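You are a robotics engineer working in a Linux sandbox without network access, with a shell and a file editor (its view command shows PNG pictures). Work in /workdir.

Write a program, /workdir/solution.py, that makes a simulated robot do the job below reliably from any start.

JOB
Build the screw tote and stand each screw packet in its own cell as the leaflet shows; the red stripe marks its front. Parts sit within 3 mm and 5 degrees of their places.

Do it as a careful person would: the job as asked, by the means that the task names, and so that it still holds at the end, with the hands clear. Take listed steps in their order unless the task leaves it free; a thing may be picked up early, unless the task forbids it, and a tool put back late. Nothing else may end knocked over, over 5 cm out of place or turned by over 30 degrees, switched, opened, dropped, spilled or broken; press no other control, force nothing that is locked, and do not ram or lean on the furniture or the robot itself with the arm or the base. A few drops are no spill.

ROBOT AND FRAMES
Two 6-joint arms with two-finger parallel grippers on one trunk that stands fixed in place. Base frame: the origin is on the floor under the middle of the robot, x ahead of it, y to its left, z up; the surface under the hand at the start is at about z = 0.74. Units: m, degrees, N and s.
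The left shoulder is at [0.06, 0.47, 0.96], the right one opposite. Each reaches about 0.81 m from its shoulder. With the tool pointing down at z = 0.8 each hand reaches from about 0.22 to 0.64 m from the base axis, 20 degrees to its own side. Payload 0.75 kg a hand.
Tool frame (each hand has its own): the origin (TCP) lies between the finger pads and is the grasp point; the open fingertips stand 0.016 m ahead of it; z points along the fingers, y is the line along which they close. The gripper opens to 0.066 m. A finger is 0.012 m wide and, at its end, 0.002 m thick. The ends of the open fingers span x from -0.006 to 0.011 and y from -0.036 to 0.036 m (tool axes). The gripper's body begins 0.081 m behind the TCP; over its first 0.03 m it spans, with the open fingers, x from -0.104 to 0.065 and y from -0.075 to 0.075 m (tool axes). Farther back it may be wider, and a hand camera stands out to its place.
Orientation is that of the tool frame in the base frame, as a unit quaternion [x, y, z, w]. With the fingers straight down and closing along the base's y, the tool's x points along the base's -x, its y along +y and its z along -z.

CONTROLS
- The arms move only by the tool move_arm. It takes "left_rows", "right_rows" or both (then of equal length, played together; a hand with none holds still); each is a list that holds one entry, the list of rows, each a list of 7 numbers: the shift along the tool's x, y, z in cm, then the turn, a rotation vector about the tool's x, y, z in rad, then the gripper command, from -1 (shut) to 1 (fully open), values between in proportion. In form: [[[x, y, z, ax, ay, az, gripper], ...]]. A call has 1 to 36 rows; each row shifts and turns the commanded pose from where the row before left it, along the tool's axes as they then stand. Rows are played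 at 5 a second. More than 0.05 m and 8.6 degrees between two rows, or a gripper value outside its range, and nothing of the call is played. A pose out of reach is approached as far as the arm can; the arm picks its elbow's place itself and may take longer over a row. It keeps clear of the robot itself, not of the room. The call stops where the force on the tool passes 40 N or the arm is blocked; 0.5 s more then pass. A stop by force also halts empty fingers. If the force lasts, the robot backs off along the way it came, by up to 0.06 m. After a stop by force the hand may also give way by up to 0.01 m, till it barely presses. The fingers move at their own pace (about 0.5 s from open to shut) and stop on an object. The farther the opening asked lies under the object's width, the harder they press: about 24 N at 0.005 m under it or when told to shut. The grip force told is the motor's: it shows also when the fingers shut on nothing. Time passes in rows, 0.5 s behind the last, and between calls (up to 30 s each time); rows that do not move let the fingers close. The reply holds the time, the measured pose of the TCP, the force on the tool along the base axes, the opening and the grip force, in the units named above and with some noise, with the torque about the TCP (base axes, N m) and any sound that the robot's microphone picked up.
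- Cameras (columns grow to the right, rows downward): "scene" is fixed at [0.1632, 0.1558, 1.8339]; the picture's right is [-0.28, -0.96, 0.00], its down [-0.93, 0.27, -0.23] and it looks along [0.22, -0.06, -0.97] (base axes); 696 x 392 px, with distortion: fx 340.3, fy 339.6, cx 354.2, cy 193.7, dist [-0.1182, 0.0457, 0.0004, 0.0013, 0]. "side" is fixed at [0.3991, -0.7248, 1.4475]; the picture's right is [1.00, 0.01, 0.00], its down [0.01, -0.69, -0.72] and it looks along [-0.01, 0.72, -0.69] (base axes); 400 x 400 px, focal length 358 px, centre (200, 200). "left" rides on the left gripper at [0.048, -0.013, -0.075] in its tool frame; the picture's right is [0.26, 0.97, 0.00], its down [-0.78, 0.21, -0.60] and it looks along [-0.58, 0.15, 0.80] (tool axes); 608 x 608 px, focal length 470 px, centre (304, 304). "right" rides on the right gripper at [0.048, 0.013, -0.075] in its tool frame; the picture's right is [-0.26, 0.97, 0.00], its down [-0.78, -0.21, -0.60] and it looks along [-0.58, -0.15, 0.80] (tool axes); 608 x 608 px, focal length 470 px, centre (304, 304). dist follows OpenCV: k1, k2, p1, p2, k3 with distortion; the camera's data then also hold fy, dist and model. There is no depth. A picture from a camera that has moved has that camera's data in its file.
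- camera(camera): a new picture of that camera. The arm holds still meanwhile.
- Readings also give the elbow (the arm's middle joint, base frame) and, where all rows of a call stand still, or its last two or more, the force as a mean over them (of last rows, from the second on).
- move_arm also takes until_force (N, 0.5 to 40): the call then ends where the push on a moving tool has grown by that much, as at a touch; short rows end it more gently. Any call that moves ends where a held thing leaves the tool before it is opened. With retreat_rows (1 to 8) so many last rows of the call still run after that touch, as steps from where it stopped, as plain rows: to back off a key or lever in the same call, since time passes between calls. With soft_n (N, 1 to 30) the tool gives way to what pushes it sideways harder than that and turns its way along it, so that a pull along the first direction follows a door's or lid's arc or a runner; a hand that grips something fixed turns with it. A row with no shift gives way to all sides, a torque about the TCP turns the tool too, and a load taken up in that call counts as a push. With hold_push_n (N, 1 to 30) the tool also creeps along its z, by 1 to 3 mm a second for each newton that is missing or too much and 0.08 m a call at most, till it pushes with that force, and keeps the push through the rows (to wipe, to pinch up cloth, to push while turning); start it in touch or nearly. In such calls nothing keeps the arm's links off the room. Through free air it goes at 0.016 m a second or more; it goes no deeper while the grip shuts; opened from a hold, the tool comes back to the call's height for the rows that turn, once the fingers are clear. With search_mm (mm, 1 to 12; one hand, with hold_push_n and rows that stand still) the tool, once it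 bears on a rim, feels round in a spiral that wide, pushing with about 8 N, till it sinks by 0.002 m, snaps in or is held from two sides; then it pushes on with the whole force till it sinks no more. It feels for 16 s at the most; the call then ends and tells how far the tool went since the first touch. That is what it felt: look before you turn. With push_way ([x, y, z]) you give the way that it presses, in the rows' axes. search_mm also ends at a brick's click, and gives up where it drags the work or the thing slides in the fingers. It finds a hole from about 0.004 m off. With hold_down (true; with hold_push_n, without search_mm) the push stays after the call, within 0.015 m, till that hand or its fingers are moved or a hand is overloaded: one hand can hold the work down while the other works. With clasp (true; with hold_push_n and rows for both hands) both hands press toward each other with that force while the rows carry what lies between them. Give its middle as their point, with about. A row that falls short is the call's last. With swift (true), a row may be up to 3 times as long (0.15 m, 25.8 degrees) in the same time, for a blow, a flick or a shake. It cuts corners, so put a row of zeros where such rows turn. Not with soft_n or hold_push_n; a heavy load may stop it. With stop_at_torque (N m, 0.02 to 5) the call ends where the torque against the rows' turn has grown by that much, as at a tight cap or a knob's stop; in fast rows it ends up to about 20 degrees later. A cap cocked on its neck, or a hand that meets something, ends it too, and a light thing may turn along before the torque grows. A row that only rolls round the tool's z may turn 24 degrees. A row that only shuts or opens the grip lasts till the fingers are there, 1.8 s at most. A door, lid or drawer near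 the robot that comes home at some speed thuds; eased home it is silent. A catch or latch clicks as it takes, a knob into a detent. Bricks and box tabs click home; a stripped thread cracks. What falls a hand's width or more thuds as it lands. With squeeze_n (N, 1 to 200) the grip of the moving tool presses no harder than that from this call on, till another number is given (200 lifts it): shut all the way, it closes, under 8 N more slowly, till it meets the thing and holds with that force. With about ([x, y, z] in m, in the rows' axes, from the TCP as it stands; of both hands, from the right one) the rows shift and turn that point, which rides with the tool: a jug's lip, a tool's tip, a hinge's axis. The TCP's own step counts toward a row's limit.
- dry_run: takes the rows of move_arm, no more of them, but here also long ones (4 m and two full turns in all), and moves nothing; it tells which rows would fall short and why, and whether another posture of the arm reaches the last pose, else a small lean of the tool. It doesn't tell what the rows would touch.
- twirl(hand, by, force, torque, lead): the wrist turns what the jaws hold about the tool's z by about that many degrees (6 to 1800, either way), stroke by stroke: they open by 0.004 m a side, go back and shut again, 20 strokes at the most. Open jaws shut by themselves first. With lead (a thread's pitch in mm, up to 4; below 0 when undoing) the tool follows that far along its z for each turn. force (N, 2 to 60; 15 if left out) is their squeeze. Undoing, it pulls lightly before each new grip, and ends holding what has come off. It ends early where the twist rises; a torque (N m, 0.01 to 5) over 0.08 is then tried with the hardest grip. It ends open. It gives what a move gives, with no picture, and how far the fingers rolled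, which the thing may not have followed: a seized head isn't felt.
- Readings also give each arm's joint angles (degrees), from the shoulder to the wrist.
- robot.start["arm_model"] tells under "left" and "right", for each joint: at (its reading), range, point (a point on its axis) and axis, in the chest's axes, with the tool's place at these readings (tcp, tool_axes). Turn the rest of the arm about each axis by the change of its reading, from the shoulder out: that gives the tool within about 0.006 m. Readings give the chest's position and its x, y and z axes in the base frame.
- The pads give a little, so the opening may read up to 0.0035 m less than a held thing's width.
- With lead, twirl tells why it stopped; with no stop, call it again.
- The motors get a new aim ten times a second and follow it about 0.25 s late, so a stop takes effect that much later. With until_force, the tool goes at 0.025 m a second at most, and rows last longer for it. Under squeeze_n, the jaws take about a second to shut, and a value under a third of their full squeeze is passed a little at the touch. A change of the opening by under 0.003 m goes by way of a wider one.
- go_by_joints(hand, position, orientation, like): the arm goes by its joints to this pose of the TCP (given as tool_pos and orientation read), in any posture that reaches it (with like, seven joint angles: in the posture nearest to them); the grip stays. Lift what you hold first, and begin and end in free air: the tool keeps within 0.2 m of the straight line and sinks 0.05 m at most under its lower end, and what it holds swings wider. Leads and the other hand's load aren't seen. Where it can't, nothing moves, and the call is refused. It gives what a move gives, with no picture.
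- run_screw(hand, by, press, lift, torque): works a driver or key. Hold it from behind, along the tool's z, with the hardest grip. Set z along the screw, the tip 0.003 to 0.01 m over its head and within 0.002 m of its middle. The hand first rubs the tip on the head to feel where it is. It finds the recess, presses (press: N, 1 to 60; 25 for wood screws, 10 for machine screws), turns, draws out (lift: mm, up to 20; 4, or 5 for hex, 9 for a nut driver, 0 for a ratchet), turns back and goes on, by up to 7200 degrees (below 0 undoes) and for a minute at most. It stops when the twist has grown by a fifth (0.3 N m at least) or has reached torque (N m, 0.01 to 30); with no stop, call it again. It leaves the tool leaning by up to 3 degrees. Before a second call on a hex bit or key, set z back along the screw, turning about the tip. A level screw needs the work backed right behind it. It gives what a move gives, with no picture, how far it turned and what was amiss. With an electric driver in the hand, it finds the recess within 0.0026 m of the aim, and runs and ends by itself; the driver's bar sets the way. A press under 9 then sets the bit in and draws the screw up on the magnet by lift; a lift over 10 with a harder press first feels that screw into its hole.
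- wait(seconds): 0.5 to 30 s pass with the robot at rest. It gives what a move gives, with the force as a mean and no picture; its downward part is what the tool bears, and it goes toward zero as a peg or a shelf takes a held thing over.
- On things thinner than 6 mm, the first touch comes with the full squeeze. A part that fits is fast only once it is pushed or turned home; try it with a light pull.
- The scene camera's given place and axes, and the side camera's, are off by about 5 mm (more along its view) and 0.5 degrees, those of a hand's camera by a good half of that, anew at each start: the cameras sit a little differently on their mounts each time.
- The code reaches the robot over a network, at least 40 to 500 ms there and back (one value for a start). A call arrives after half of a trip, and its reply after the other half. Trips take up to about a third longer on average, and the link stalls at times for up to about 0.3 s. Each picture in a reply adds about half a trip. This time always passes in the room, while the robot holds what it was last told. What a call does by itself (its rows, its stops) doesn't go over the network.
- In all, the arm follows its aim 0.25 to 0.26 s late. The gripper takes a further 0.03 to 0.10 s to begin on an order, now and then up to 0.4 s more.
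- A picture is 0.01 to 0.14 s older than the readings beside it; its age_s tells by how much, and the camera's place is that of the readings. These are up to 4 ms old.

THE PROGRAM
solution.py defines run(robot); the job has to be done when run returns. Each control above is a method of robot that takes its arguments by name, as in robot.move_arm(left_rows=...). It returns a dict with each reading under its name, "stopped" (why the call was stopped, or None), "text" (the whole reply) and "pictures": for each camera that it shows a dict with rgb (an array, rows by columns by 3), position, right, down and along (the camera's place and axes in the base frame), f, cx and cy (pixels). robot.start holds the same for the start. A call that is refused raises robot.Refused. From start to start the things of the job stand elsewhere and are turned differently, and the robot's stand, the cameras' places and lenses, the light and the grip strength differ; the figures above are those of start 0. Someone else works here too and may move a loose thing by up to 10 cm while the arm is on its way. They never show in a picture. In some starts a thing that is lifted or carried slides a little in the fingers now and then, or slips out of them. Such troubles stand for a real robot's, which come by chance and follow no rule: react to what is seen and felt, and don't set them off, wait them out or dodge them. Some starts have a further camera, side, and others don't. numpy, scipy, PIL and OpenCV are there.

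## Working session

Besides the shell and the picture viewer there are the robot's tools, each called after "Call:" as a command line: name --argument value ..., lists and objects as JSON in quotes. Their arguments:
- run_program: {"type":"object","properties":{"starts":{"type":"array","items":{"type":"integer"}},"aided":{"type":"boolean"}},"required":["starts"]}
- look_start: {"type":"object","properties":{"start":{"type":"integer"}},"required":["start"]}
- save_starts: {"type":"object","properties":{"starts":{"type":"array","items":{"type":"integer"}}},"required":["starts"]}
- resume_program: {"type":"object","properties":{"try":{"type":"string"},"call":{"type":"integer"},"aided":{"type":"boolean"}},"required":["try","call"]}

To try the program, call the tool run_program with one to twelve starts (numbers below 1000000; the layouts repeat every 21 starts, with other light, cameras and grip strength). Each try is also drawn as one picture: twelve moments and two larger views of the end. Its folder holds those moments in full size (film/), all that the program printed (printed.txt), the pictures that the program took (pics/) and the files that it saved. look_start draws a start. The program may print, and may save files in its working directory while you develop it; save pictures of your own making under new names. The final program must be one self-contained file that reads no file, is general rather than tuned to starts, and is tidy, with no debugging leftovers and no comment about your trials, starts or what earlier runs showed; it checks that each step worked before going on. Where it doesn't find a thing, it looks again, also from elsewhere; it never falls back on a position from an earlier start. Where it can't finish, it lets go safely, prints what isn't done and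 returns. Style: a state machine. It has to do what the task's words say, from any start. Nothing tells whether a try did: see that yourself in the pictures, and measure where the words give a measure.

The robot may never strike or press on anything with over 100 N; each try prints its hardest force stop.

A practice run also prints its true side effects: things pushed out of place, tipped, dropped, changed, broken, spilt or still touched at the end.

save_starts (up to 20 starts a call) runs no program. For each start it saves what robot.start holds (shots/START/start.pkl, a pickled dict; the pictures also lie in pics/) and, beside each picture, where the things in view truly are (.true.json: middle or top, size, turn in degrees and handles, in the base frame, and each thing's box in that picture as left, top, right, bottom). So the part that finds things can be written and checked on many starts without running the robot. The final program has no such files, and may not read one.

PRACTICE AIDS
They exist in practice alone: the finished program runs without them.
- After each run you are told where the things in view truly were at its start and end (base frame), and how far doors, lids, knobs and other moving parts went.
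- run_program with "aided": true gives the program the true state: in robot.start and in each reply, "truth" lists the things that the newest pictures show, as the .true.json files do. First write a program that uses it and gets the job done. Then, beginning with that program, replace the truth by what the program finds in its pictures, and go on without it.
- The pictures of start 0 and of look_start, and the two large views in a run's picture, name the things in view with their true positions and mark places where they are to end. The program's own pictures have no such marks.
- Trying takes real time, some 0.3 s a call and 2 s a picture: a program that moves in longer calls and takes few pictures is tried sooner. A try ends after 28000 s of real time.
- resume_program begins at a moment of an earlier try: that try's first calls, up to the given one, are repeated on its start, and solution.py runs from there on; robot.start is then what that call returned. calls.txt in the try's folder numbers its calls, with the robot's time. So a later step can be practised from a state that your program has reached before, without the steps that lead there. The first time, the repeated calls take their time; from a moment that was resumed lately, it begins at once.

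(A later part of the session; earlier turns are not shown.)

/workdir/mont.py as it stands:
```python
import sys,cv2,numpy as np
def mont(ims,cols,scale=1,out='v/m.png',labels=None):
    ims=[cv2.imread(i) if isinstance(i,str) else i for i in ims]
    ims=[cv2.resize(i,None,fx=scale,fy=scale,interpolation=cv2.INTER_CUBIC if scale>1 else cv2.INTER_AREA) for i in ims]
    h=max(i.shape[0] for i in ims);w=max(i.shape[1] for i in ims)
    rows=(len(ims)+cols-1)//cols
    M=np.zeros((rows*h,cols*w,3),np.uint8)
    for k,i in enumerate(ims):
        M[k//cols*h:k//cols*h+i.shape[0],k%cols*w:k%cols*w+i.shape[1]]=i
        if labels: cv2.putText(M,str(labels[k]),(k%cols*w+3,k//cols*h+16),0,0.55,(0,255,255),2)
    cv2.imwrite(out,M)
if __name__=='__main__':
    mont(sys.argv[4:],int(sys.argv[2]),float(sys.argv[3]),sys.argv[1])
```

```bash
cd /workdir && cat src/g_plan.py
```

```text
# ---------------------------------------------------------------------------------------------
# Planning: grasps, places to set things down, paths and views
# ---------------------------------------------------------------------------------------------

PINCH = FINGERTIP - 3 * MM * Z
STAND_OFF, NIP = .05, 4.3 * MM
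DOWN = about(1, math.pi)
TOOL_ATTITUDES = np.array([about(2, way) @ about(1, -lean) @ about(2, roll - way) @ DOWN
                           for lean in np.arange(0, 76, 15) * DEG for roll in np.arange(0, 360, 22.5) * DEG
                           for way in np.arange(0, 360 if lean else 1, 30) * DEG])
Grasps = collections.namedtuple('Grasps', 'poses widths costs')
# One hand's part in moving a thing. It ends at the target, or else the other hand takes over with the onward one.
Carry = collections.namedtuple('Carry', 'arm grasp width target final cant onward', defaults=(IDENTITY, None))
# Jaws that meet a thing a little askew reach farther.
CANTS = [(shift(PINCH) @ about(0, angle * DEG) @ shift(-PINCH), abs(angle) / 4) for angle in (0, -5, 5, -10, 10, -15, 15, -22, 22)]
ROUGH_HAND = np.array([*[(x, side * y, z, radius) for side in (-1, 1) for x, y, z, radius in
                         ((3, 3, 8, 8), (0, 13, -30, 20), (0, 62, -82, 24))],
                       (45, 0, -90, 35), (-80, 0, -117, 34), (0, 0, -115, 48), (0, 0, -190, 50)]) * MM
ARMS_APART = .034


@functools.cache
def grasps(shape):
    """All tool poses, in the shape's axes, that pinch it."""
    poses, widths, costs = [], [], []
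    own = Solids([(shape, IDENTITY)])
    for (point, closing, width, cost, face), side in itertools.product(shape.pinches, (-1, 1)):
        square = shift(point)
        ahead = X if closing[2] else -Z
        square[:3, :3] = np.array([np.cross(side * closing, ahead), side * closing, ahead]).T
        tools = square @ about(1, np.arange(0, 360, 15) * DEG) @ shift(-PINCH)
        balls = hand_balls(round(width + 2 * MM, 4))
        middles = carry(tools, balls[:, :3])
        if face is None:
            usable = ((own.distance(middles) - balls[:, 3]).min(1) > 0) | (shape is FLOOR)
        else:
            usable = tools[:, :3, 2] @ face < -.7
            tools = shift(np.outer((balls[:, 3] - (middles - point) @ face).max(1) - NIP, face)) @ tools
        for tool in tools[usable]:
            poses.append(tool)
            widths.append(width)
            costs.append(cost)
    return Grasps(np.array(poses), np.array(widths), np.array(costs))


@functools.cache
def clashes(shape):
    """For each two grasps, what speaks against both hands having them at once."""
    hold = grasps(shape)
    spans = np.sign(ROUGH_HAND[:, 1:2]) * (ROUGH_HAND[:, 2:3] > -.06) * Y * hold.widths[:, None, None] / 2
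    middles = np.einsum('nij,nkj->kni', hold.poses[:, :3, :3], ROUGH_HAND[:, :3] + spans) + hold.poses[:, :3, 3]
    gaps = np.inf
    for (a, radius_a), (b, radius_b) in itertools.product(zip(middles, ROUGH_HAND[:, 3]), repeat=2):
        gaps = np.minimum(gaps, cdist(a, b) - radius_a - radius_b)
    return np.where(gaps > ARMS_APART + .006, 10 * shortfall(gaps, .07), np.inf)


def shortfall(have, want):
    return np.maximum(1 - have / want, 0) ** 2


def opening(shape, width):
    """How wide the fingers come up to a thing."""
    return min(width + (4.5 if shape is FLOOR else 11) * MM, OPEN)


def release(shape, width):
    """How wide the fingers leave a thing that sits in the tote."""
    return width + (3.6 if shape.kind == 'packet' else 7) * MM


class Planner:
    def __init__(self, room):
        self.room = room
        self.whim = 0.0     # chance that is added to all costs, so that a retry goes another way

    @staticmethod
    def gap(arm, joints, width, solids):
        """How near the arm comes to the solids or the table, for each set of joint angles."""
        middles, radii = arm.balls(joints, width)
        gaps = np.minimum(solids.distance(middles, .11), middles[..., 2] - TABLE_Z)
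        if (middles[..., 2] - radii)[middles[..., 0] - radii < .21].min(initial=1) < .88:
            gaps = np.minimum(gaps, Solids([BASE_PLATE]).distance(arm.balls(joints, width, True)[0], .125) - .012)
        return (gaps - radii).min(-1)

    @staticmethod
    def apart(arm, joints, postures=None):
        """How near the arm comes to the other one, where it is or in these postures."""
        other, gaps = arm.other, []
        postures = np.array([other.joints, *other.claims]) if postures is None else postures
        for told in (False, True):
            mine, my_radii = arm.balls(joints, max(arm.grip, arm.width), told)
            theirs, their_radii = other.balls(postures, other.width, told)
            theirs, their_radii = np.concatenate(theirs), np.tile(their_radii, len(theirs))
            squares = dot(mine, mine)[..., None] + dot(theirs, theirs) - 2 * mine @ theirs.T
            gaps.append((np.sqrt(np.abs(squares)) - my_radii[:, None] - their_radii).min((-1, -2)))
        return np.min(gaps, 0)

    def clearance(self, arm, path, solids):
        gaps = np.minimum(self.gap(arm, path, max(arm.grip, arm.width), solids), self.apart(arm, path) - .025)
        if arm.held:
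            shape = arm.held.shape
            points = carry(arm.tool_at(path) @ arm.held.local, np.vstack([shape.corners, shape.edges[::3, 0]]))
            gaps = np.minimum(gaps, np.minimum(solids.distance(points), points[..., 2] - TABLE_Z).min(-1))
        return gaps

    @staticmethod
    def paced(arm, corners):
        """Joint angles, one set a row, that lead through the corners and ease in and out."""
        fine = np.concatenate([np.linspace(a, b, 12) for a, b in itertools.pairwise(corners)])
        poses = arm.tool_at(fine)
        steps = offset(poses[:-1], poses[1:])
        rows = np.r_[0, np.cumsum(np.maximum(norm(steps[:, :3], axis=1) / .04, norm(steps[:, 3:], axis=1) / .13) + 1e-9)]
        count = int(rows[-1]) + 3
        pace = np.minimum(np.minimum(np.arange(count), np.arange(count)[::-1]) + 1, 3)
        return np.array([np.interp(np.cumsum(pace) / pace.sum() * rows[-1], rows, column) for column in fine.T]).T

    def route(self, arm, goal):
        """A free path to these joint angles, or None."""
        solids = self.room.solids([arm.held])
        ends = np.array([arm.joints, goal])
        tools, end_gaps = arm.tool_at(ends), self.clearance(arm, ends, solids)
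        margin = .018 + min(2 * arm.tool.doubt()[:3].max(), .02)

        def via(pose):
            return np.clip(arm.solve(pose), LOWEST, HIGHEST)

        def detours():
            for a, b in sorted(itertools.product((0, .03, .06, .1, .15, .2), repeat=2), key=sum):
                yield [via(raised(tool, lift)) for tool, lift in zip(tools, (a, b)) if lift]
            for back, lift in itertools.product((.08, .15, .25), (.02, .08)):
                yield [via(shift(back * unit((arm.shoulder - tool[:3, 3]) * [1, 1, 0]) + lift * Z) @ tool) for tool in tools]
            for _ in range(80):
                first, last = (via(shift(RANDOM.uniform((-.07, -.07, .02), (.05, .07, .2))) @ tool) for tool in tools)
                yield [first, np.clip((first + last) / 2 + RANDOM.normal(0, .3, 6), LOWEST, HIGHEST), last]

        for detour in detours():
            path = self.paced(arm, [ends[0], *detour, goal])
            dense = np.concatenate([path, (path[1:] + path[:-1]) / 2])
            away = norm(arm.tool_at(dense)[:, None, :3, 3] - tools[:, :3, 3], axis=2)
            if (self.clearance(arm, dense, solids) > np.minimum((end_gaps + .15 * away).min(1) - 3 * MM, margin)).all():
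                return path
        return None

    def viewpoint(self, arm, points, distance, dislike, solids):
        """Joint angles from which the arm's camera sees the points, and their cost; dislike rates the direction of sight."""
        target = points.mean(0)
        ray = unit(rotate(arm.camera.local, np.array([0, -.2, 1])))
        poses, costs = [], []
        for stretch in (1, 1.2, 1.45, 1.8, 2.3):
            pose = shift(target) @ TOOL_ATTITUDES @ shift(-arm.camera.local[:3, 3] - ray * distance * stretch)
            poses.append(pose)
            costs.append(2 * (stretch - 1) + .5 * (1 + pose[:, 2, 2]) + dislike(rotate(pose, ray), pose))
        poses, costs = np.concatenate(poses), np.concatenate(costs)
        joints = arm.solve(poses)
        costs += self.whim * RANDOM.random(len(costs))
        costs = np.where(arm.leeway(joints) > 2 * DEG, costs + .15 * np.abs(joints - arm.joints).max(1), np.inf)
        obstacles, margin = self.room.solids(), .02 + min(3 * arm.tool.doubt()[:3].max(), .04)
        middles, radii = arm.other.balls(arm.other.joints, arm.other.width)
        best, least = None, np.inf
        for batch in np.array_split(np.argsort(costs), 80):
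            batch = batch[costs[batch] < least]
            if not len(batch):
                break
            free = (self.apart(arm, joints[batch]) > .05) & (self.gap(arm, joints[batch], OPEN, obstacles) > margin)
            for i in batch[free]:
                eye = (poses[i] @ arm.camera.local)[:3, 3]
                rays = points - eye
                nearest = eye + np.clip((middles - eye) @ rays.T / dot(rays, rays), 0, 1)[..., None] * rays
                hidden = (norm(nearest - middles[:, None], axis=2) < radii[:, None]).any(0)
                cost = costs[i] + 4 * np.mean(hidden | (solids or obstacles).hide(eye, points))
                if cost < least:
                    best, least = joints[i], cost
        return best, least

    def ease(self, shape, poses, cant=IDENTITY):
        """For each pose, the cost of each arm's grasps as far as the joints go: [pose, arm and grasp]."""
        hold = grasps(shape)._replace(poses=grasps(shape).poses @ cant)
        lean = np.arccos(np.clip(-poses[:, 2, :3] @ hold.poses[:, :3, 2].T, -1, 1))
        out = np.full((len(poses), 2, len(hold.poses)), np.inf)
        for side, arm in enumerate(self.room.arms):
            wrists = carry(poses, hold.poses[:, :3, 3] - HAND * hold.poses[:, :3, 2])
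            which = np.nonzero((lean < 77 * DEG) & (norm(wrists - arm.shoulder, axis=2) < .615))
            joints = arm.solve(poses[which[0]] @ hold.poses[which[1]])
            leeway = arm.leeway(joints)
            cost = hold.costs[which[1]] + shortfall(leeway, 12 * DEG)
            cost += (lean[which] / (38 * DEG)) ** 2 + (lean[which] / (54 * DEG)) ** 6
            out[which[0], side, which[1]] = np.where(leeway > DEG, cost, np.inf)
        return (out + self.whim * RANDOM.random(out.shape[1:])).reshape(len(poses), -1)

    def crowding(self, shape, pose, costs, solids, spread_to, rise=.025, cant=IDENTITY):
        """Adds to one pose's grasp costs what stands in the hand's way."""
        hold, costs, brush = grasps(shape), costs.reshape(2, -1).copy(), -.002 * (spread_to is release)
        for (side, arm), width in itertools.product(enumerate(self.room.arms), np.unique(hold.widths)):
            for step, lift, fingers, least in ((0, 0, spread_to(shape, width), brush), (0, rise, width, .001),
                                               (.02, 0, spread_to(shape, width), .001), (STAND_OFF, 0, width + .015, .004)):
                which = np.flatnonzero(np.isfinite(costs[side]) & (hold.widths == width))
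                if len(which):
                    joints = arm.solve(raised(pose, lift) @ hold.poses[which] @ cant @ shift(-step * Z))
                    gap = np.where(arm.leeway(joints) > -DEG, self.gap(arm, joints, fingers, solids), -1)
                    costs[side, which] += np.where(gap > least, shortfall(gap, .008) + 1500 * np.maximum(-gap, 0), np.inf)
                    costs[side, which] += 2 * bool(lift) * shortfall((joints - LOWEST)[:, 2], 22 * DEG)
        return costs.ravel()

    def remoteness(self, spots):
        """How far the spots lie beyond the reach of a hand that points down."""
        return np.maximum(np.min([norm(spots - arm.shoulder, axis=1) for arm in self.room.arms], 0) - .58, 0)

    def takes(self, thing, solids):
        """The cost of each grasp of a thing where it stands, the cant that goes with it, and its cost without one."""
        costs = []
        for cant, toll in CANTS[:7 if thing.shape in BOARDS else None]:
            ease, = self.ease(thing.shape, thing.pose[None], cant)
            costs.append(self.crowding(thing.shape, thing.pose, ease, solids, opening, cant=cant) + toll)
            if costs[0].min() < .5:
                break
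        return np.min(costs, 0), [CANTS[i][0] for i in np.argmin(costs, 0)], costs[0]

    def places(self, thing, attitudes, reserved, prefer, count):
        """Free poses on the table, on so many spots, and what speaks against each."""
        cell, shape = .01, thing.shape
        xs, ys = (np.arange(*span, cell) for span in WORK_AREA.T)
        cells = grid(xs, ys, [TABLE_Z + .015])
        free = np.minimum(self.room.solids([thing]).distance(cells), self.room.inside_table(cells) + .01)
        free = np.minimum(free, Solids(reserved).distance(cells) - .02).reshape(len(xs), len(ys)).astype(np.float32)
        spots = cells[free.ravel() > .035][::3]
        if not len(spots):
            raise Trouble('there is no free spot on the table')
        turns = (about(2, np.arange(0, 360, 30) * DEG)[:, None] @ np.array(attitudes)).reshape(-1, 4, 4)
        outline = rotate(turns, shape.edges[some(len(shape.edges), 40), 0] - shape.middle)
        outline = np.concatenate([outline, rotate(turns, shape.corners - shape.middle)], 1)
        gaps = sample(free, (((spots[:, None, None] + outline)[..., :2] - WORK_AREA[0]) / cell)[..., ::-1]).min(2)
        costs = np.where(gaps > .025, prefer(spots)[:, None] + 2 * np.maximum(1 - gaps / .055, 0), np.inf)
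        chosen = []
        for i in np.argsort(costs.min(1)):
            if len(chosen) < count and norm(spots[chosen] - spots[i], axis=1).min(initial=1) > .055:
                chosen.append(i)
        spot, way = np.nonzero(np.isfinite(costs[chosen]))
        return shape.resting(turns[way], spots[chosen][spot]), costs[chosen][spot, way]

    def carry(self, thing, goals, goal_costs=0, rise=None, reserved=(), direct=False):
        """The first move of the cheapest way to bring a thing to one of the goals, which are seats
        in the tote if they are entered from a rise. Unless direct, it may lead to a place for a new grasp."""
        shape, solids = thing.shape, self.room.solids([thing])
        poses = np.concatenate([[thing.pose], goals])
        costs, tolls = self.ease(shape, poses), np.r_[np.inf, np.broadcast_to(goal_costs, len(goals))]
        costs[0], cants, square = self.takes(thing, solids)
        checked, staged, strict = {0}, False, rise is not None and shape not in BOARDS
        while True:
            ends = slice(1, 1 + len(goals))
            steps = (1 if rise is None else 1.5) * costs[ends] + tolls[ends, None]
            layers = [(steps.min(0), steps.argmin(0) + 1, None)]
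            for _ in range(2 * staged):
                onward = costs + layers[-1][0]
                steps = costs + (tolls + onward.min(1))[:, None]
                steps[:ends.stop] = np.inf
                layers.append((steps.min(0), steps.argmin(0), onward.argmin(1)))
            totals = np.array([costs[0] + layer[0] for layer in layers])
            if strict:     # only a thin thing rights itself between canted jaws
                totals[0] = square + layers[0][0]
            depth, first = np.unravel_index(totals.argmin(), totals.shape)
            if totals.min() > 5 and not (staged or direct):
                attitudes = [level(goals[0]), level(thing.pose)]
                upright = attitudes[0][2, :3] @ attitudes[1][2, :3]
                attitudes = attitudes[:1 + (upright < .9)] + shape.attitudes[1:2] * int(upright < -.9 and shape.kind == 'packet')
                more, toll = self.places(thing, attitudes, reserved, lambda spots: (
                    2 * norm(spots - goals[:, :3, 3].mean(0), axis=1) + 2 * self.remoteness(spots)), 36)
                poses, tolls, staged = np.concatenate([poses, more]), np.r_[tolls, toll + 3.5], True
                costs = np.concatenate([costs, self.ease(shape, more)])
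                continue
            if not np.isfinite(totals.min()):
                raise Trouble(f'no way is found to move the {thing.name}')
            stops, grasp = [0], first
            for _, where, next_grasp in layers[depth::-1]:
                stops.append(where[grasp])
                grasp = None if next_grasp is None else next_grasp[stops[-1]]
            if checked.issuperset(stops):
                hold = grasps(shape)
                side, index = divmod(first, len(hold.poses))
                cant = cants[first] if depth or not strict else IDENTITY
                move = Carry(self.room.arms[side], hold.poses[index], hold.widths[index], poses[stops[1]], depth == 0, cant)
                if shape in BOARDS or np.allclose(cant, IDENTITY):
                    return move
                ease = np.where(np.arange(len(square)) == first, self.ease(shape, move.target[None], cant)[0], np.inf)
                if self.crowding(shape, move.target, ease, solids, opening, cant=cant)[first] < costs[stops[1], first] + 1:
                    return move._replace(grasp=move.grasp @ cant, cant=IDENTITY)
                costs[stops[1], first] = np.inf
            for i in set(stops) - checked:
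                seat = rise is not None and ends.start <= i < ends.stop
                costs[i] = self.crowding(shape, poses[i], costs[i], solids, *((release, rise) if seat else (opening,)))
                checked.add(i)

    def relay(self, thing, goals, rise):
        """The first move of the cheapest way to seat a thing by passing it from hand to hand, once or twice."""
        shape, solids, hold = thing.shape, self.room.solids([thing]), grasps(thing.shape)
        take = self.crowding(shape, thing.pose, self.ease(shape, thing.pose[None])[0], solids, opening).reshape(2, -1)
        ends = np.array([self.crowding(shape, goal, ease, solids, release, rise).reshape(2, -1)
                         for goal, ease in zip(goals, self.ease(shape, goals))])
        layers = [1.5 * ends.min(0)]
        for _ in range(2):
            onward = [(clashes(shape) + costs).min(1) for costs in layers[-1][::-1]]
            layers.append(onward + hold.costs + 3 + self.whim * RANDOM.random(take.shape))
        totals = take - hold.costs + layers[1:]
        if not np.isfinite(totals.min()):
            raise Trouble(f'no way is found to pass the {thing.name} on')

        def move(depth, side, index):
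            own = self.room.arms[side], hold.poses[index], hold.widths[index]
            if depth == 0:
                return Carry(*own, goals[ends[:, side, index].argmin()], True)
            taken = (clashes(shape)[index] + layers[depth - 1][1 - side]).argmin()
            return Carry(*own, thing.pose, False, onward=move(depth - 1, 1 - side, taken))

        passes, *first = np.unravel_index(totals.argmin(), totals.shape)
        return move(passes + 1, *first)

    def meeting(self, move):
        """Joint angles at which the other arm best offers what it holds to the hand that makes this move."""
        taker, giver = move.arm, move.arm.other
        solids, steps = self.room.solids([giver.held]), shift([0 * Z, -STAND_OFF * Z])[:, None]
        tools = (shift(grid((.3, .4, .5), (-.1, 0, .1), (.86, .93, 1.0)))[:, None] @ TOOL_ATTITUDES).reshape(-1, 4, 4)
        across = tools @ giver.held.local @ move.grasp
        offers, takes = giver.solve(tools @ steps), taker.solve(across @ steps)
        leeway = np.minimum(giver.leeway(offers), taker.leeway(takes)).min(0)
        costs = 4 * shortfall(leeway, 30 * DEG) + 10 * tools[:, 2, 3] + (1 + tools[:, 2, 2]) ** 2 + (1 + across[:, 2, 2]) ** 2
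        costs = np.where(leeway > 4 * DEG, costs + self.whim * RANDOM.random(len(costs)), np.inf)
        best, least = None, np.inf
        for i in np.argsort(costs)[:400]:
            if costs[i] >= least:
                break
            near, ready = self.apart(taker, takes[:, i], offers[:, i])
            cost = costs[i] + 10 * shortfall(near, .055)
            if near > ARMS_APART and ready > .05 and cost < least and min(
                    self.clearance(giver, offers[:, i], solids).min(), self.gap(taker, takes[:, i], OPEN, solids).min()) > .02:
                best, least = offers[0, i], cost
        if best is None:
            raise Trouble(f'the hands find no place to pass the {giver.held.name} on')
        return best

    def aside(self, move):
        """A move that sets the held thing down on a free spot, as it now lies in the fingers."""
        arm, thing = move.arm, move.arm.held
        attitudes = [level(move.target), level(thing.pose)]
        poses, costs = self.places(thing, attitudes, (), lambda spots: 3 * np.abs(norm(spots - arm.shoulder, axis=1) - .5), 30)
        tools = poses @ inverse(thing.local)
        joints = arm.solve(tools)
        able = (arm.leeway(joints) > 4 * DEG) & (self.gap(arm, joints, OPEN, self.room.solids([thing])) > 0)
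        if not able.any():
            raise Trouble(f'there is no place to set the {thing.name} down')
        costs += 3 * tools[:, 2, 2] + self.whim * RANDOM.random(len(costs))
        return move._replace(target=poses[np.where(able, costs, np.inf).argmin()], final=False, onward=None)


def level(pose):
    """The turn that keeps the same face of a thing up, laid square to the room."""
    up = np.round(pose[2, :3] / np.abs(pose[2, :3]).max() * .5001)
    out = IDENTITY.copy()
    out[:3, :3] = [np.roll(up, 1), np.cross(up, np.roll(up, 1)), up]
    return out
```

```bash
cd /workdir && cat src/y_log.py | head -60; W=200 ./lg 027_start100031 676 700 . | grep -v fit@; W=190 ./lg 027_start100031 0 700 'PLAN rail|TROUBLE|LOCATE'
```

```text
import time as _t,traceback as _tb,os as _os
np.set_printoptions(linewidth=200,suppress=True,precision=2)
class DEV: limit=3600;mute=False;n=1;t=0;job=None;f=None;pic=0;moves=[];stop=None;truth=None;robot=None;views=[];t0=_t.time();resume=None;exp=None
def log(*a):
    if DEV.mute: return
    if DEV.f is None: DEV.f=open('log.txt','w')
    print(f'[{DEV.n} {DEV.t:.0f}]',*a,file=DEV.f,flush=True)
def six(v): return np.r_[v[:3]/MM,v[3:]/DEG].round(2)
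def flush():
    for name,v,room,pic in DEV.views:
        cv2.imwrite(f'o{name}.jpg',draw(v,room.present),[1,88])
    DEV.views.clear()
class Proxy:
    def __init__(s,r): s.r=r;s.start=r.start;s.Refused=r.Refused
    def __getattr__(s,k):
        def f(**kw):
            if k!='camera': flush()
            r=getattr(s.r,k)(**kw);DEV.n+=1;DEV.t=r.get('time_s',DEV.t)
            if k=='camera': r['pictures'][kw['camera']].update(n=DEV.n,truth=r.get('truth'))
            else:
                DEV.last=r;odd={a:b for a,b in r.items() if not a.startswith(('left_','right_','chest','text','time_s','pictures','truth')) and b and 'joints allow' not in a and a!='stops so far'}
                if odd: log('REPLY',odd,r['text'][:300].replace('\n',' | ') if r['stopped'] else '')
            return r
        return f
def wrap(cls,name):
    def deco(fn):
        old=getattr(cls,name);new=lambda s,*a,**k:fn(old,s,*a,**k);new.__name__=name;setattr(cls,name,new)
    return deco
@wrap(Room,'view')
def _(old,s,pic,frame):
    v=old(s,pic,frame);v.n=pic.get('n',0);DEV.views.append((f'{v.n:04d}',v,s,pic))
    s2=s.belief.cov;s.belief.cov=s2.astype(np.float32) if 0 else s2
    open(f'v{v.n:04d}.snap','wb').write(freeze((s,frame,{k:x for k,x in pic.items() if k!='rgb'}),DEV.robot));return v
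@wrap(Room,'follow')
def _(old,s,v,th,*a):
    b=inverse(v.frame.pose)@th[0].pose;f=old(s,v,th,*a)
    log(f'    fit@{v.n} {th[0].name} n{f.count} q{f.quality:.2f} z{f.state@f.state:.0f}',six(offset(b,inverse(v.frame.pose)@th[0].pose)).round(1));return f
@wrap(Room,'sight')
def _(old,s,v,th,*a):
    r=old(s,v,th,*a);log(f'    sight@{v.n} {th.name} {r[1]:.2f}',r[0][:3,3]/MM);return r
@wrap(Arm,'follow')
def _(old,s,path,*a,**k):
    q=s.joints;c,way=s.commands(path);r=old(s,path,*a,**k);DEV.moves.append((s.side,DEV.n,q,path[-1],c[-1],way,s.joints,s.held and s.held.name,len(path),path[-1]-(path[-2] if len(path)>1 else q)))
    log(f'      move {s.side} rows{len(path)} to',(s.tool.pose[:3,3]/MM).round(1),'err',((s.tool.pose-s.tool_at(path[-1]))[:3,3]/MM).round(1),'dq',(s.joints-path[-1])/DEG,'w',s.width);return r
def _plan(old,s,th,*a,**k):
    t=_t.process_time();m=old(s,th,*a,**k);ln=lambda p:round(math.degrees(math.acos(np.clip(-(p@m.grasp)[2,2],-1,1))))
    log(f'  PLAN {th.name} {m.arm.side} from',(th.middle/MM).round(),'to',(m.target[:3,3]/MM).round(),'lean',ln(th.pose),ln(m.target),'at',(carry(m.grasp,PINCH)/MM).round(),'w',m.width,'final',m.final,[(x.arm.side[0],*(carry(x.grasp,PINCH)/MM).round().tolist()) for x in (m.onward,m.onward and m.onward.onward) if x],f'{_t.process_time()-t:.1f}s');return m
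wrap(Planner,'carry')(_plan);wrap(Planner,'relay')(_plan)
@wrap(Room,'locate')
def _(old,s,views,th):
    open(f'l{DEV.n:04d}.snap','wb').write(freeze((s,th,[v.n for v in views],[v.covered for v in views]),DEV.robot))
    a=th.middle;DEV.mute=True;old(s,views,th);DEV.mute=False
    log('  LOCATE',th.name,th.checked,f'{DEV.score:.2f}',(a/MM).round(),'->',(th.middle/MM).round(),th.pose[2,:3],[round(float(Fit(v,[th],s.present).quality),2) for v in views])
    cv2.imwrite(f'l{DEV.n:04d}.jpg',np.hstack([draw(v,s.present,focus=[th]) for v in views]))
@wrap(Fall,'search')
def _(old,s):
    r=old(s);DEV.score=r[1];return r
@wrap(Insertion,'look')
def _(old,s,*a):
    r=old(s,*a);log('  ERR',s.thing.name,r,six(s.error),'sd',six(s.thing.doubt(s.floor)));return r
[676 1200] STATE insert rail
[677 1202] move left rows5 to [429.1 520.8 783.1] err [-0.6 -0.9 -0.5] dq [-0.08 0.03 0.11 -0.08 -0.04 0.03] w 0.0208
[678 1207] move right rows19 to [270.4 -550.2 998.9] err [0.5 -0.1 -0.7] dq [-0.01 0.33 -0.1 0.04 0.05 -0.12] w 0.066
[679 1214] move left rows30 to [329.6 -93.1 854.5] err [-1.7 1.5 -3.4] dq [-0.05 0.12 0.28 -0.26 0.23 -0.23] w 0.0208
[681 1215] ERR rail True [-0.75 2.91 33.06 0.58 0.77 0.52] sd [0.33 0.36 0.99 0.86 0.67 0.24]
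[682 1217] move left rows4 to [329.7 -89.3 846.6] err [-0.5 0.6 -0.1] dq [0 0.03 -0.14 -0.24 0.35 -0.25] w 0.0208
[683 1218] move left rows1 to [329.4 -88.4 842.6] err [-0.9 1.5 -1.1] dq [0.01 -0.17 0.46 -0.18 -0.04 -0.06] w 0.0208
[684 1220] move left rows1 to [330.4 -88.9 843.4] err [0.1 1 -0.3] dq [-0.01 0.05 -0.06 0.05 0.33 -0.05] w 0.0208
[685 1224] move left rows18 to [331.2 -96.9 838.7] err [0.9 -2.2 6.5] dq [-0.01 -0.37 -0.42 0.12 0.03 0.11] w 0.0208
[686 1224] ERR rail True [0.74 -1.11 18.16 -0.79 1.01 -0.07] sd [0.37 0.41 1.24 0.97 0.86 0.28]
[687 1226] move left rows3 to [331.4 -96.5 849.5] err [0.1 -0.8 2 ] dq [0.02 0.03 -0.44 -0.13 0.22 -0.12] w 0.0208
[688 1230] move right rows13 to [383.9 -199.6 887.1] err [-0.2 0.2 -0.4] dq [0.11 -0.07 -0.17 -0.4 -0.14 0.18] w 0.066
[691 1231] ERR rail True [-0.43 -1.27 27.4 -0.48 2.7 -0.23] sd [0.16 0.19 0.32 0.48 0.31 0.13]
[692 1233] move left rows4 to [329.6 -90.7 846.4] err [-0.7 -0.8 -0.2] dq [-0.09 0.09 -0.13 0.03 0.01 -0.19] w 0.0208
[693 1235] move left rows1 to [330.2 -88.7 842 ] err [-0.2 1.2 -1.6] dq [0.05 -0.11 0.47 -0.07 -0.23 -0.13] w 0.0208
[694 1236] move left rows1 to [330.3 -90.6 843.6] err [-0.1 -0.6 0 ] dq [-0 0.16 -0.35 -0.16 0.17 0.16] w 0.0208
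[695 1240] move left rows18 to [331 -96.4 839.1] err [0.6 -1.7 7.1] dq [0.03 -0.48 -0.4 -0.12 0.21 -0.02] w 0.0208
[697 1240] ERR rail True [-0.01 -0.94 17.61 -0.4 3.4 0.06] sd [0.28 0.33 0.97 0.74 0.73 0.24]
[698 1243] move left rows3 to [330.8 -95.7 851.4] err [-0.1 -0.2 2.6] dq [0.02 -0.12 -0.29 -0.16 0.3 -0.08] w 0.0208
[700 1243] ERR rail True [-0.21 -0.53 29.4 -0.94 3.15 0.22] sd [0.14 0.18 0.31 0.46 0.31 0.13]
[700 1243] TROUBLE the left arm cannot follow a line there ['insert', 'run', 'enter', 'glide', 'line']
[700 1243] STATE recover rail
[700 1243] STATE set_down rail
[80 153] PLAN rail right from [339 -84 748.] to [480 -440 740.] lean 0 0 at [0 0 8.] w 0.022 final True [] 1.9s
[90 171] TROUBLE the right arm stopped: stopped in row 11 (right hand): the held thing left the tool; the commanded pose is now the measured one ['set_down', 'put', 'touch_down', 'travel', '
[101 188] LOCATE rail False 0.26 [472 -306 865.] -> [472 -306 865.] [0.01 -0 1 ] [0.2, 0.02, 0.19]
[101 188] TROUBLE the rail is not where it was seen ['take_stock', 'inspect']
[114 222] LOCATE rail True 0.75 [428 -156 751.] -> [427 -158 751.] [0 1 -0.] [0.67, 0.95, 1.0]
[115 222] PLAN rail right from [427 -158 751.] to [476 -423 751.] lean 15 15 at [20 0 8.] w 0.016 final True [] 0.2s
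[132 258] PLAN rail left from [310 104 748.] to [400 520 740.] lean 0 0 at [0 0 8.] w 0.022 final True [] 0.3s
[497 899] TROUBLE the left arm cannot follow a line there ['insert', 'run', 'enter', 'glide', 'line']
[616 1098] PLAN rail right from [482 -430 751.] to [478 -423 751.] lean 15 15 at [45 0 8.] w 0.016 final False [('l', -20.0, 0.0, 8.0)] 0.5s
[665 1185] PLAN rail left from [401 521 748.] to [360 -94 803.] lean 30 30 at [20 0 8.] w 0.022 final True [] 0.1s
[700 1243] TROUBLE the left arm cannot follow a line there ['insert', 'run', 'enter', 'glide', 'line']
```

```bash
cd /workdir && sed -n '/^POST_X/,$p' src/b_parts.py | head -130; grep -n "^[A-Z_, ]* = " src/b_parts.py | head
```

```text
POST_X, POST_Y, SLOT_X, CELL_X, CELL_Y = 107, 62, 33, 66.5, 28
TENON, POST_TOP, PEG_TOP, SLOT_DEPTH, RACK_FOOT, RACK_PITCH = 13.7, 44.3, 63.3, 10, 8, 40
HOLDER_HOLES, HOLDER_HEIGHT = (-82.5, -27.5, 27.5, 82.5), 20
UPRIGHT = (X, Z, -Y)
ANY_WAY_UP = [about(axis, math.pi) for axis in range(3)]


def floor_shape():
    shape = Shape('floor', 'pine', step=7).prism(rectangle(125, 80), -14, 0, caps=(1,)).box(125, 80, -18, 0)
    for x, y in grid((-POST_X, POST_X), (-POST_Y, POST_Y)):
        shape.hole(rectangle(7.3, 7.3, x, y), 0, 0)
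    for x in (-SLOT_X, SLOT_X):
        shape.hole(rectangle(3.3, 58.5, x), 0, 0)
    for a, b in itertools.pairwise([(-50, -80, 0), (-50, -68.5, 0), (50, -68.5, 0), (50, -80, 0)]):
        shape.edge(a, b, Z, Z)
    for y in (0, 20, 38):
        shape.pinch({(0, -y, -1.5), (0, y, -1.5)}, X, 2 * SLOT_X - 6.6, y / 200)
    return shape.tinted(grid(range(-35, 36, 10), (-77, -75, -73), [0]), 'red')


def post_shape():
    """The grooves face +x and +y."""
    gap, root = 3.5, 6
    body = [(-11, -11), (11, -11), (11, -gap), (root, -gap), (root, gap), (11, gap),
            (11, 11), (gap, 11), (gap, root), (-gap, root), (-gap, 11), (-11, 11)]
    shape = Shape('post', 'brown', lying=[0], step=4).prism(body, 0, POST_TOP).box(11, 11, 0, POST_TOP)
    shape.facings = about(2, np.arange(4) * math.pi / 2)
    shape.block(7, 7, -TENON, 0, caps=(-1,)).box(2.8, 2.8, POST_TOP, PEG_TOP)
    for radius in (-4, 4):
        shape.edge((0, 0, POST_TOP), (0, 0, PEG_TOP - 2), 0 * Z, 0 * Z, radius)
    for closing in (X, Y):
        shape.pinch([(0, 0, 30)], closing, 22).pinch([(0, 0, 38), (0, 0, 8)], closing, 22, .6)
    for angle in np.arange(0, 180, 22.5) * DEG:
        shape.pinch([(0, 0, POST_TOP + 8)], rotate(about(2, angle), X), 8, 3)
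    return shape


def board_shape(kind, tint, half, height, top=(), symmetries=ANY_WAY_UP):
    outline = mirrored([(half - 3, 0), (half, 3), (half, height - 3), (half - 3, height), *top])
    shape = Shape(kind, tint, symmetries, [0]).prism(outline, -3, 3, UPRIGHT, sides=False).box(half, 3, 0, height)
    for x in np.arange(13 if top else 0, half - 8, 15):
        shape.pinch({(side * x, 0, z) for side in (-1, 1) for z in (13, height - 13)}, Y, 6, (x / 45) ** 2)
    for x, side in grid(np.arange(-90, 91, 15), (-1, 1)):
        if 10 * bool(top) <= abs(x) < half - 8:
            shape.pinch([(x, 3 * side, height / 2)], Z, height, 1 + (x / 45) ** 2, side * Y)
    return shape


def handle_shape():
    outline = mirrored([(27.3, 0), (29.3, 2), (29.3, 21.7), (36.7, 21.7), (36.7, 2), (38.7, 0), (103, 0), (103, 43),
                        (92.6, 43), (62.7, 105.5), (48.7, 115.4)])
    shape = Shape('handle', 'brown', [HALF_TURN], [0]).prism(outline, -3, 3, UPRIGHT, sides=False)
    for y, (z, normal) in itertools.product((-3, 3), ((72.5, Z), (97.6, -Z))):
        shape.edge((-28, y, z), (28, y, z), Y * y / 3, normal)
    shape.box(103, 3, 0, 44).box(85, 3, 44, 73).box(70, 3, 73, 98, painted=False).box(58, 3, 98, 115.4)
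    shape.pinch([(0, 0, 104)], Y, 6).pinch([(-30, 0, 104), (30, 0, 104)], Y, 6, .6)
    for x, side in grid((-20, 0, 20), (-1, 1)):
        shape.pinch([(x, 3 * side, 106.5)], Z, 17.8, 1, side * Y)
    return shape.pinch([(side * x, 0, z) for side in (-1, 1) for x, z in ((10, 14), (56, 88), (70, 58), (88, 25))], Y, 6, 2)


def rail_shape():
    shape = Shape('rail', 'brown', ANY_WAY_UP, [0]).block(74, 11, 0, 16)
    for x in (-POST_Y, POST_Y):
        shape.hole(circle(4.8, x), 0, 16, caps=(-1, 1))
    for x in (0, -20, 20, -45, 45):
        shape.pinch([(x, 0, 8)], Y, 22, (x / 35) ** 2).pinch([(x, 0, 8)], Z, 16, (x / 35) ** 2)
    return shape.pinch([(0, 0, 4), (0, 0, 12)], Y, 22, 1)


def packet_shape(colour):
    shape = Shape('packet', colour, [HALF_TURN], [0, 1]).block(26, 21, 0, 66)
    shape.facings = [IDENTITY, raised(about(1, math.pi), .066)]
    for z, cost, face in ((54, 1, None), (60.5, .3, None), (66, 8, Z)):
        shape.pinch([(0, y, z) for y in (-10, 10)], X, 52, cost, face)
    for z in (14, 33, 52):
        shape.pinch([(0, 0, z)], X, 52).pinch([(0, 0, z)], Y, 42)
    return shape


def holder_shape():
    shape = Shape('holder', 'pine', [HALF_TURN], [0], step=7).block(105, 20, 0, HOLDER_HEIGHT)
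    for x in HOLDER_HOLES:
        shape.hole(rectangle(8, 8, x), 0, HOLDER_HEIGHT)
    return shape.pinch([(0, 0, 10)], Y, 40).pinch([(-40, 0, 10), (40, 0, 10)], Y, 40, 1)


FLOOR, POST, HANDLE, RAIL, HOLDER = floor_shape(), post_shape(), handle_shape(), rail_shape(), holder_shape()
LONG_WALL, SHORT_WALL = board_shape('long wall', 'pine', 100.5, 44), board_shape('short wall', 'pine', 55.5, 44)
DIVIDER = board_shape('divider', 'brown', 58, 52.4, [(5.7, 52.4), (3.7, 50.4), (3.7, 30.6)], [HALF_TURN])
BOARDS = (LONG_WALL, SHORT_WALL, DIVIDER, HANDLE)
PACKETS = {colour: packet_shape(colour) for colour in COLOURS}
RACK = Shape('rack', 'wood').box(50, 136, 0, 23)
HOLDER_SLOTS = [(POST, pose) for pose in shift(grid(HOLDER_HOLES, [0], [HOLDER_HEIGHT]) * MM)]
RACK_SLOTS = [(shape, shift(np.array([0, (i - 3) * RACK_PITCH, RACK_FOOT]) * MM)) for i, shape in
              enumerate([LONG_WALL, LONG_WALL, SHORT_WALL, SHORT_WALL, DIVIDER, DIVIDER, HANDLE])]
6:TINTS = {'red': (-14, 13, .45), 'orange': (15, 33, .6), 'yellow': (41, 68, .5), 'green': (95, 160, .28),
9:COLOURS = tuple(TINTS)[:6]
10:HALF_TURN = about(2, math.pi)
131:POST_X, POST_Y, SLOT_X, CELL_X, CELL_Y = 107, 62, 33, 66.5, 28
132:TENON, POST_TOP, PEG_TOP, SLOT_DEPTH, RACK_FOOT, RACK_PITCH = 13.7, 44.3, 63.3, 10, 8, 40
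133:HOLDER_HOLES, HOLDER_HEIGHT = (-82.5, -27.5, 27.5, 82.5), 20
134:UPRIGHT = (X, Z, -Y)
135:ANY_WAY_UP = [about(axis, math.pi) for axis in range(3)]
218:FLOOR, POST, HANDLE, RAIL, HOLDER = floor_shape(), post_shape(), handle_shape(), rail_shape(), holder_shape()
219:LONG_WALL, SHORT_WALL = board_shape('long wall', 'pine', 100.5, 44), board_shape('short wall', 'pine', 55.5, 44)
```

```bash
cd /workdir/runs/027_start100031 && python3 ../../mont.py ../../v/m.png 3 0.8 o0696.jpg o0742.jpg o0751.jpg o0807.jpg o0808.jpg o0743.jpg; cd ../..;  W=200 ./lg 027_start100031 470 500 'ERR|PLAN|TROUBLE|STATE'
```

```text
[473 860] STATE insert short wall
[478 872] ERR short wall True [0.17 3.68 59.41 0.9 -0.42 -0.06] sd [0.78 0.2 0.88 0.32 0.92 0.33]
[481 877] ERR short wall True [-0.86 3.9 60.28 0.88 -0.41 -0.16] sd [0.18 0.37 0.19 0.49 0.4 0.55]
[487 887] ERR short wall True [-0.61 -0.16 39.55 -0.68 2.35 0.65] sd [0.36 0.16 0.34 0.24 0.39 0.22]
[490 889] ERR short wall True [-0.98 -0.43 55.58 -0.88 2.4 0.68] sd [0.35 0.16 0.34 0.24 0.4 0.22]
[494 897] ERR short wall True [1.35 -1.01 41.54 -0.62 -0.74 -0.18] sd [0.77 0.2 1.03 0.23 1.12 0.26]
[497 899] ERR short wall True [0.08 -0.84 55.69 -0.55 -0.11 -0.02] sd [0.35 0.16 0.32 0.21 0.4 0.19]
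[497 899] TROUBLE the left arm cannot follow a line there ['insert', 'run', 'enter', 'glide', 'line']
[497 899] STATE recover short wall
[498 904] STATE regrip short wall
```

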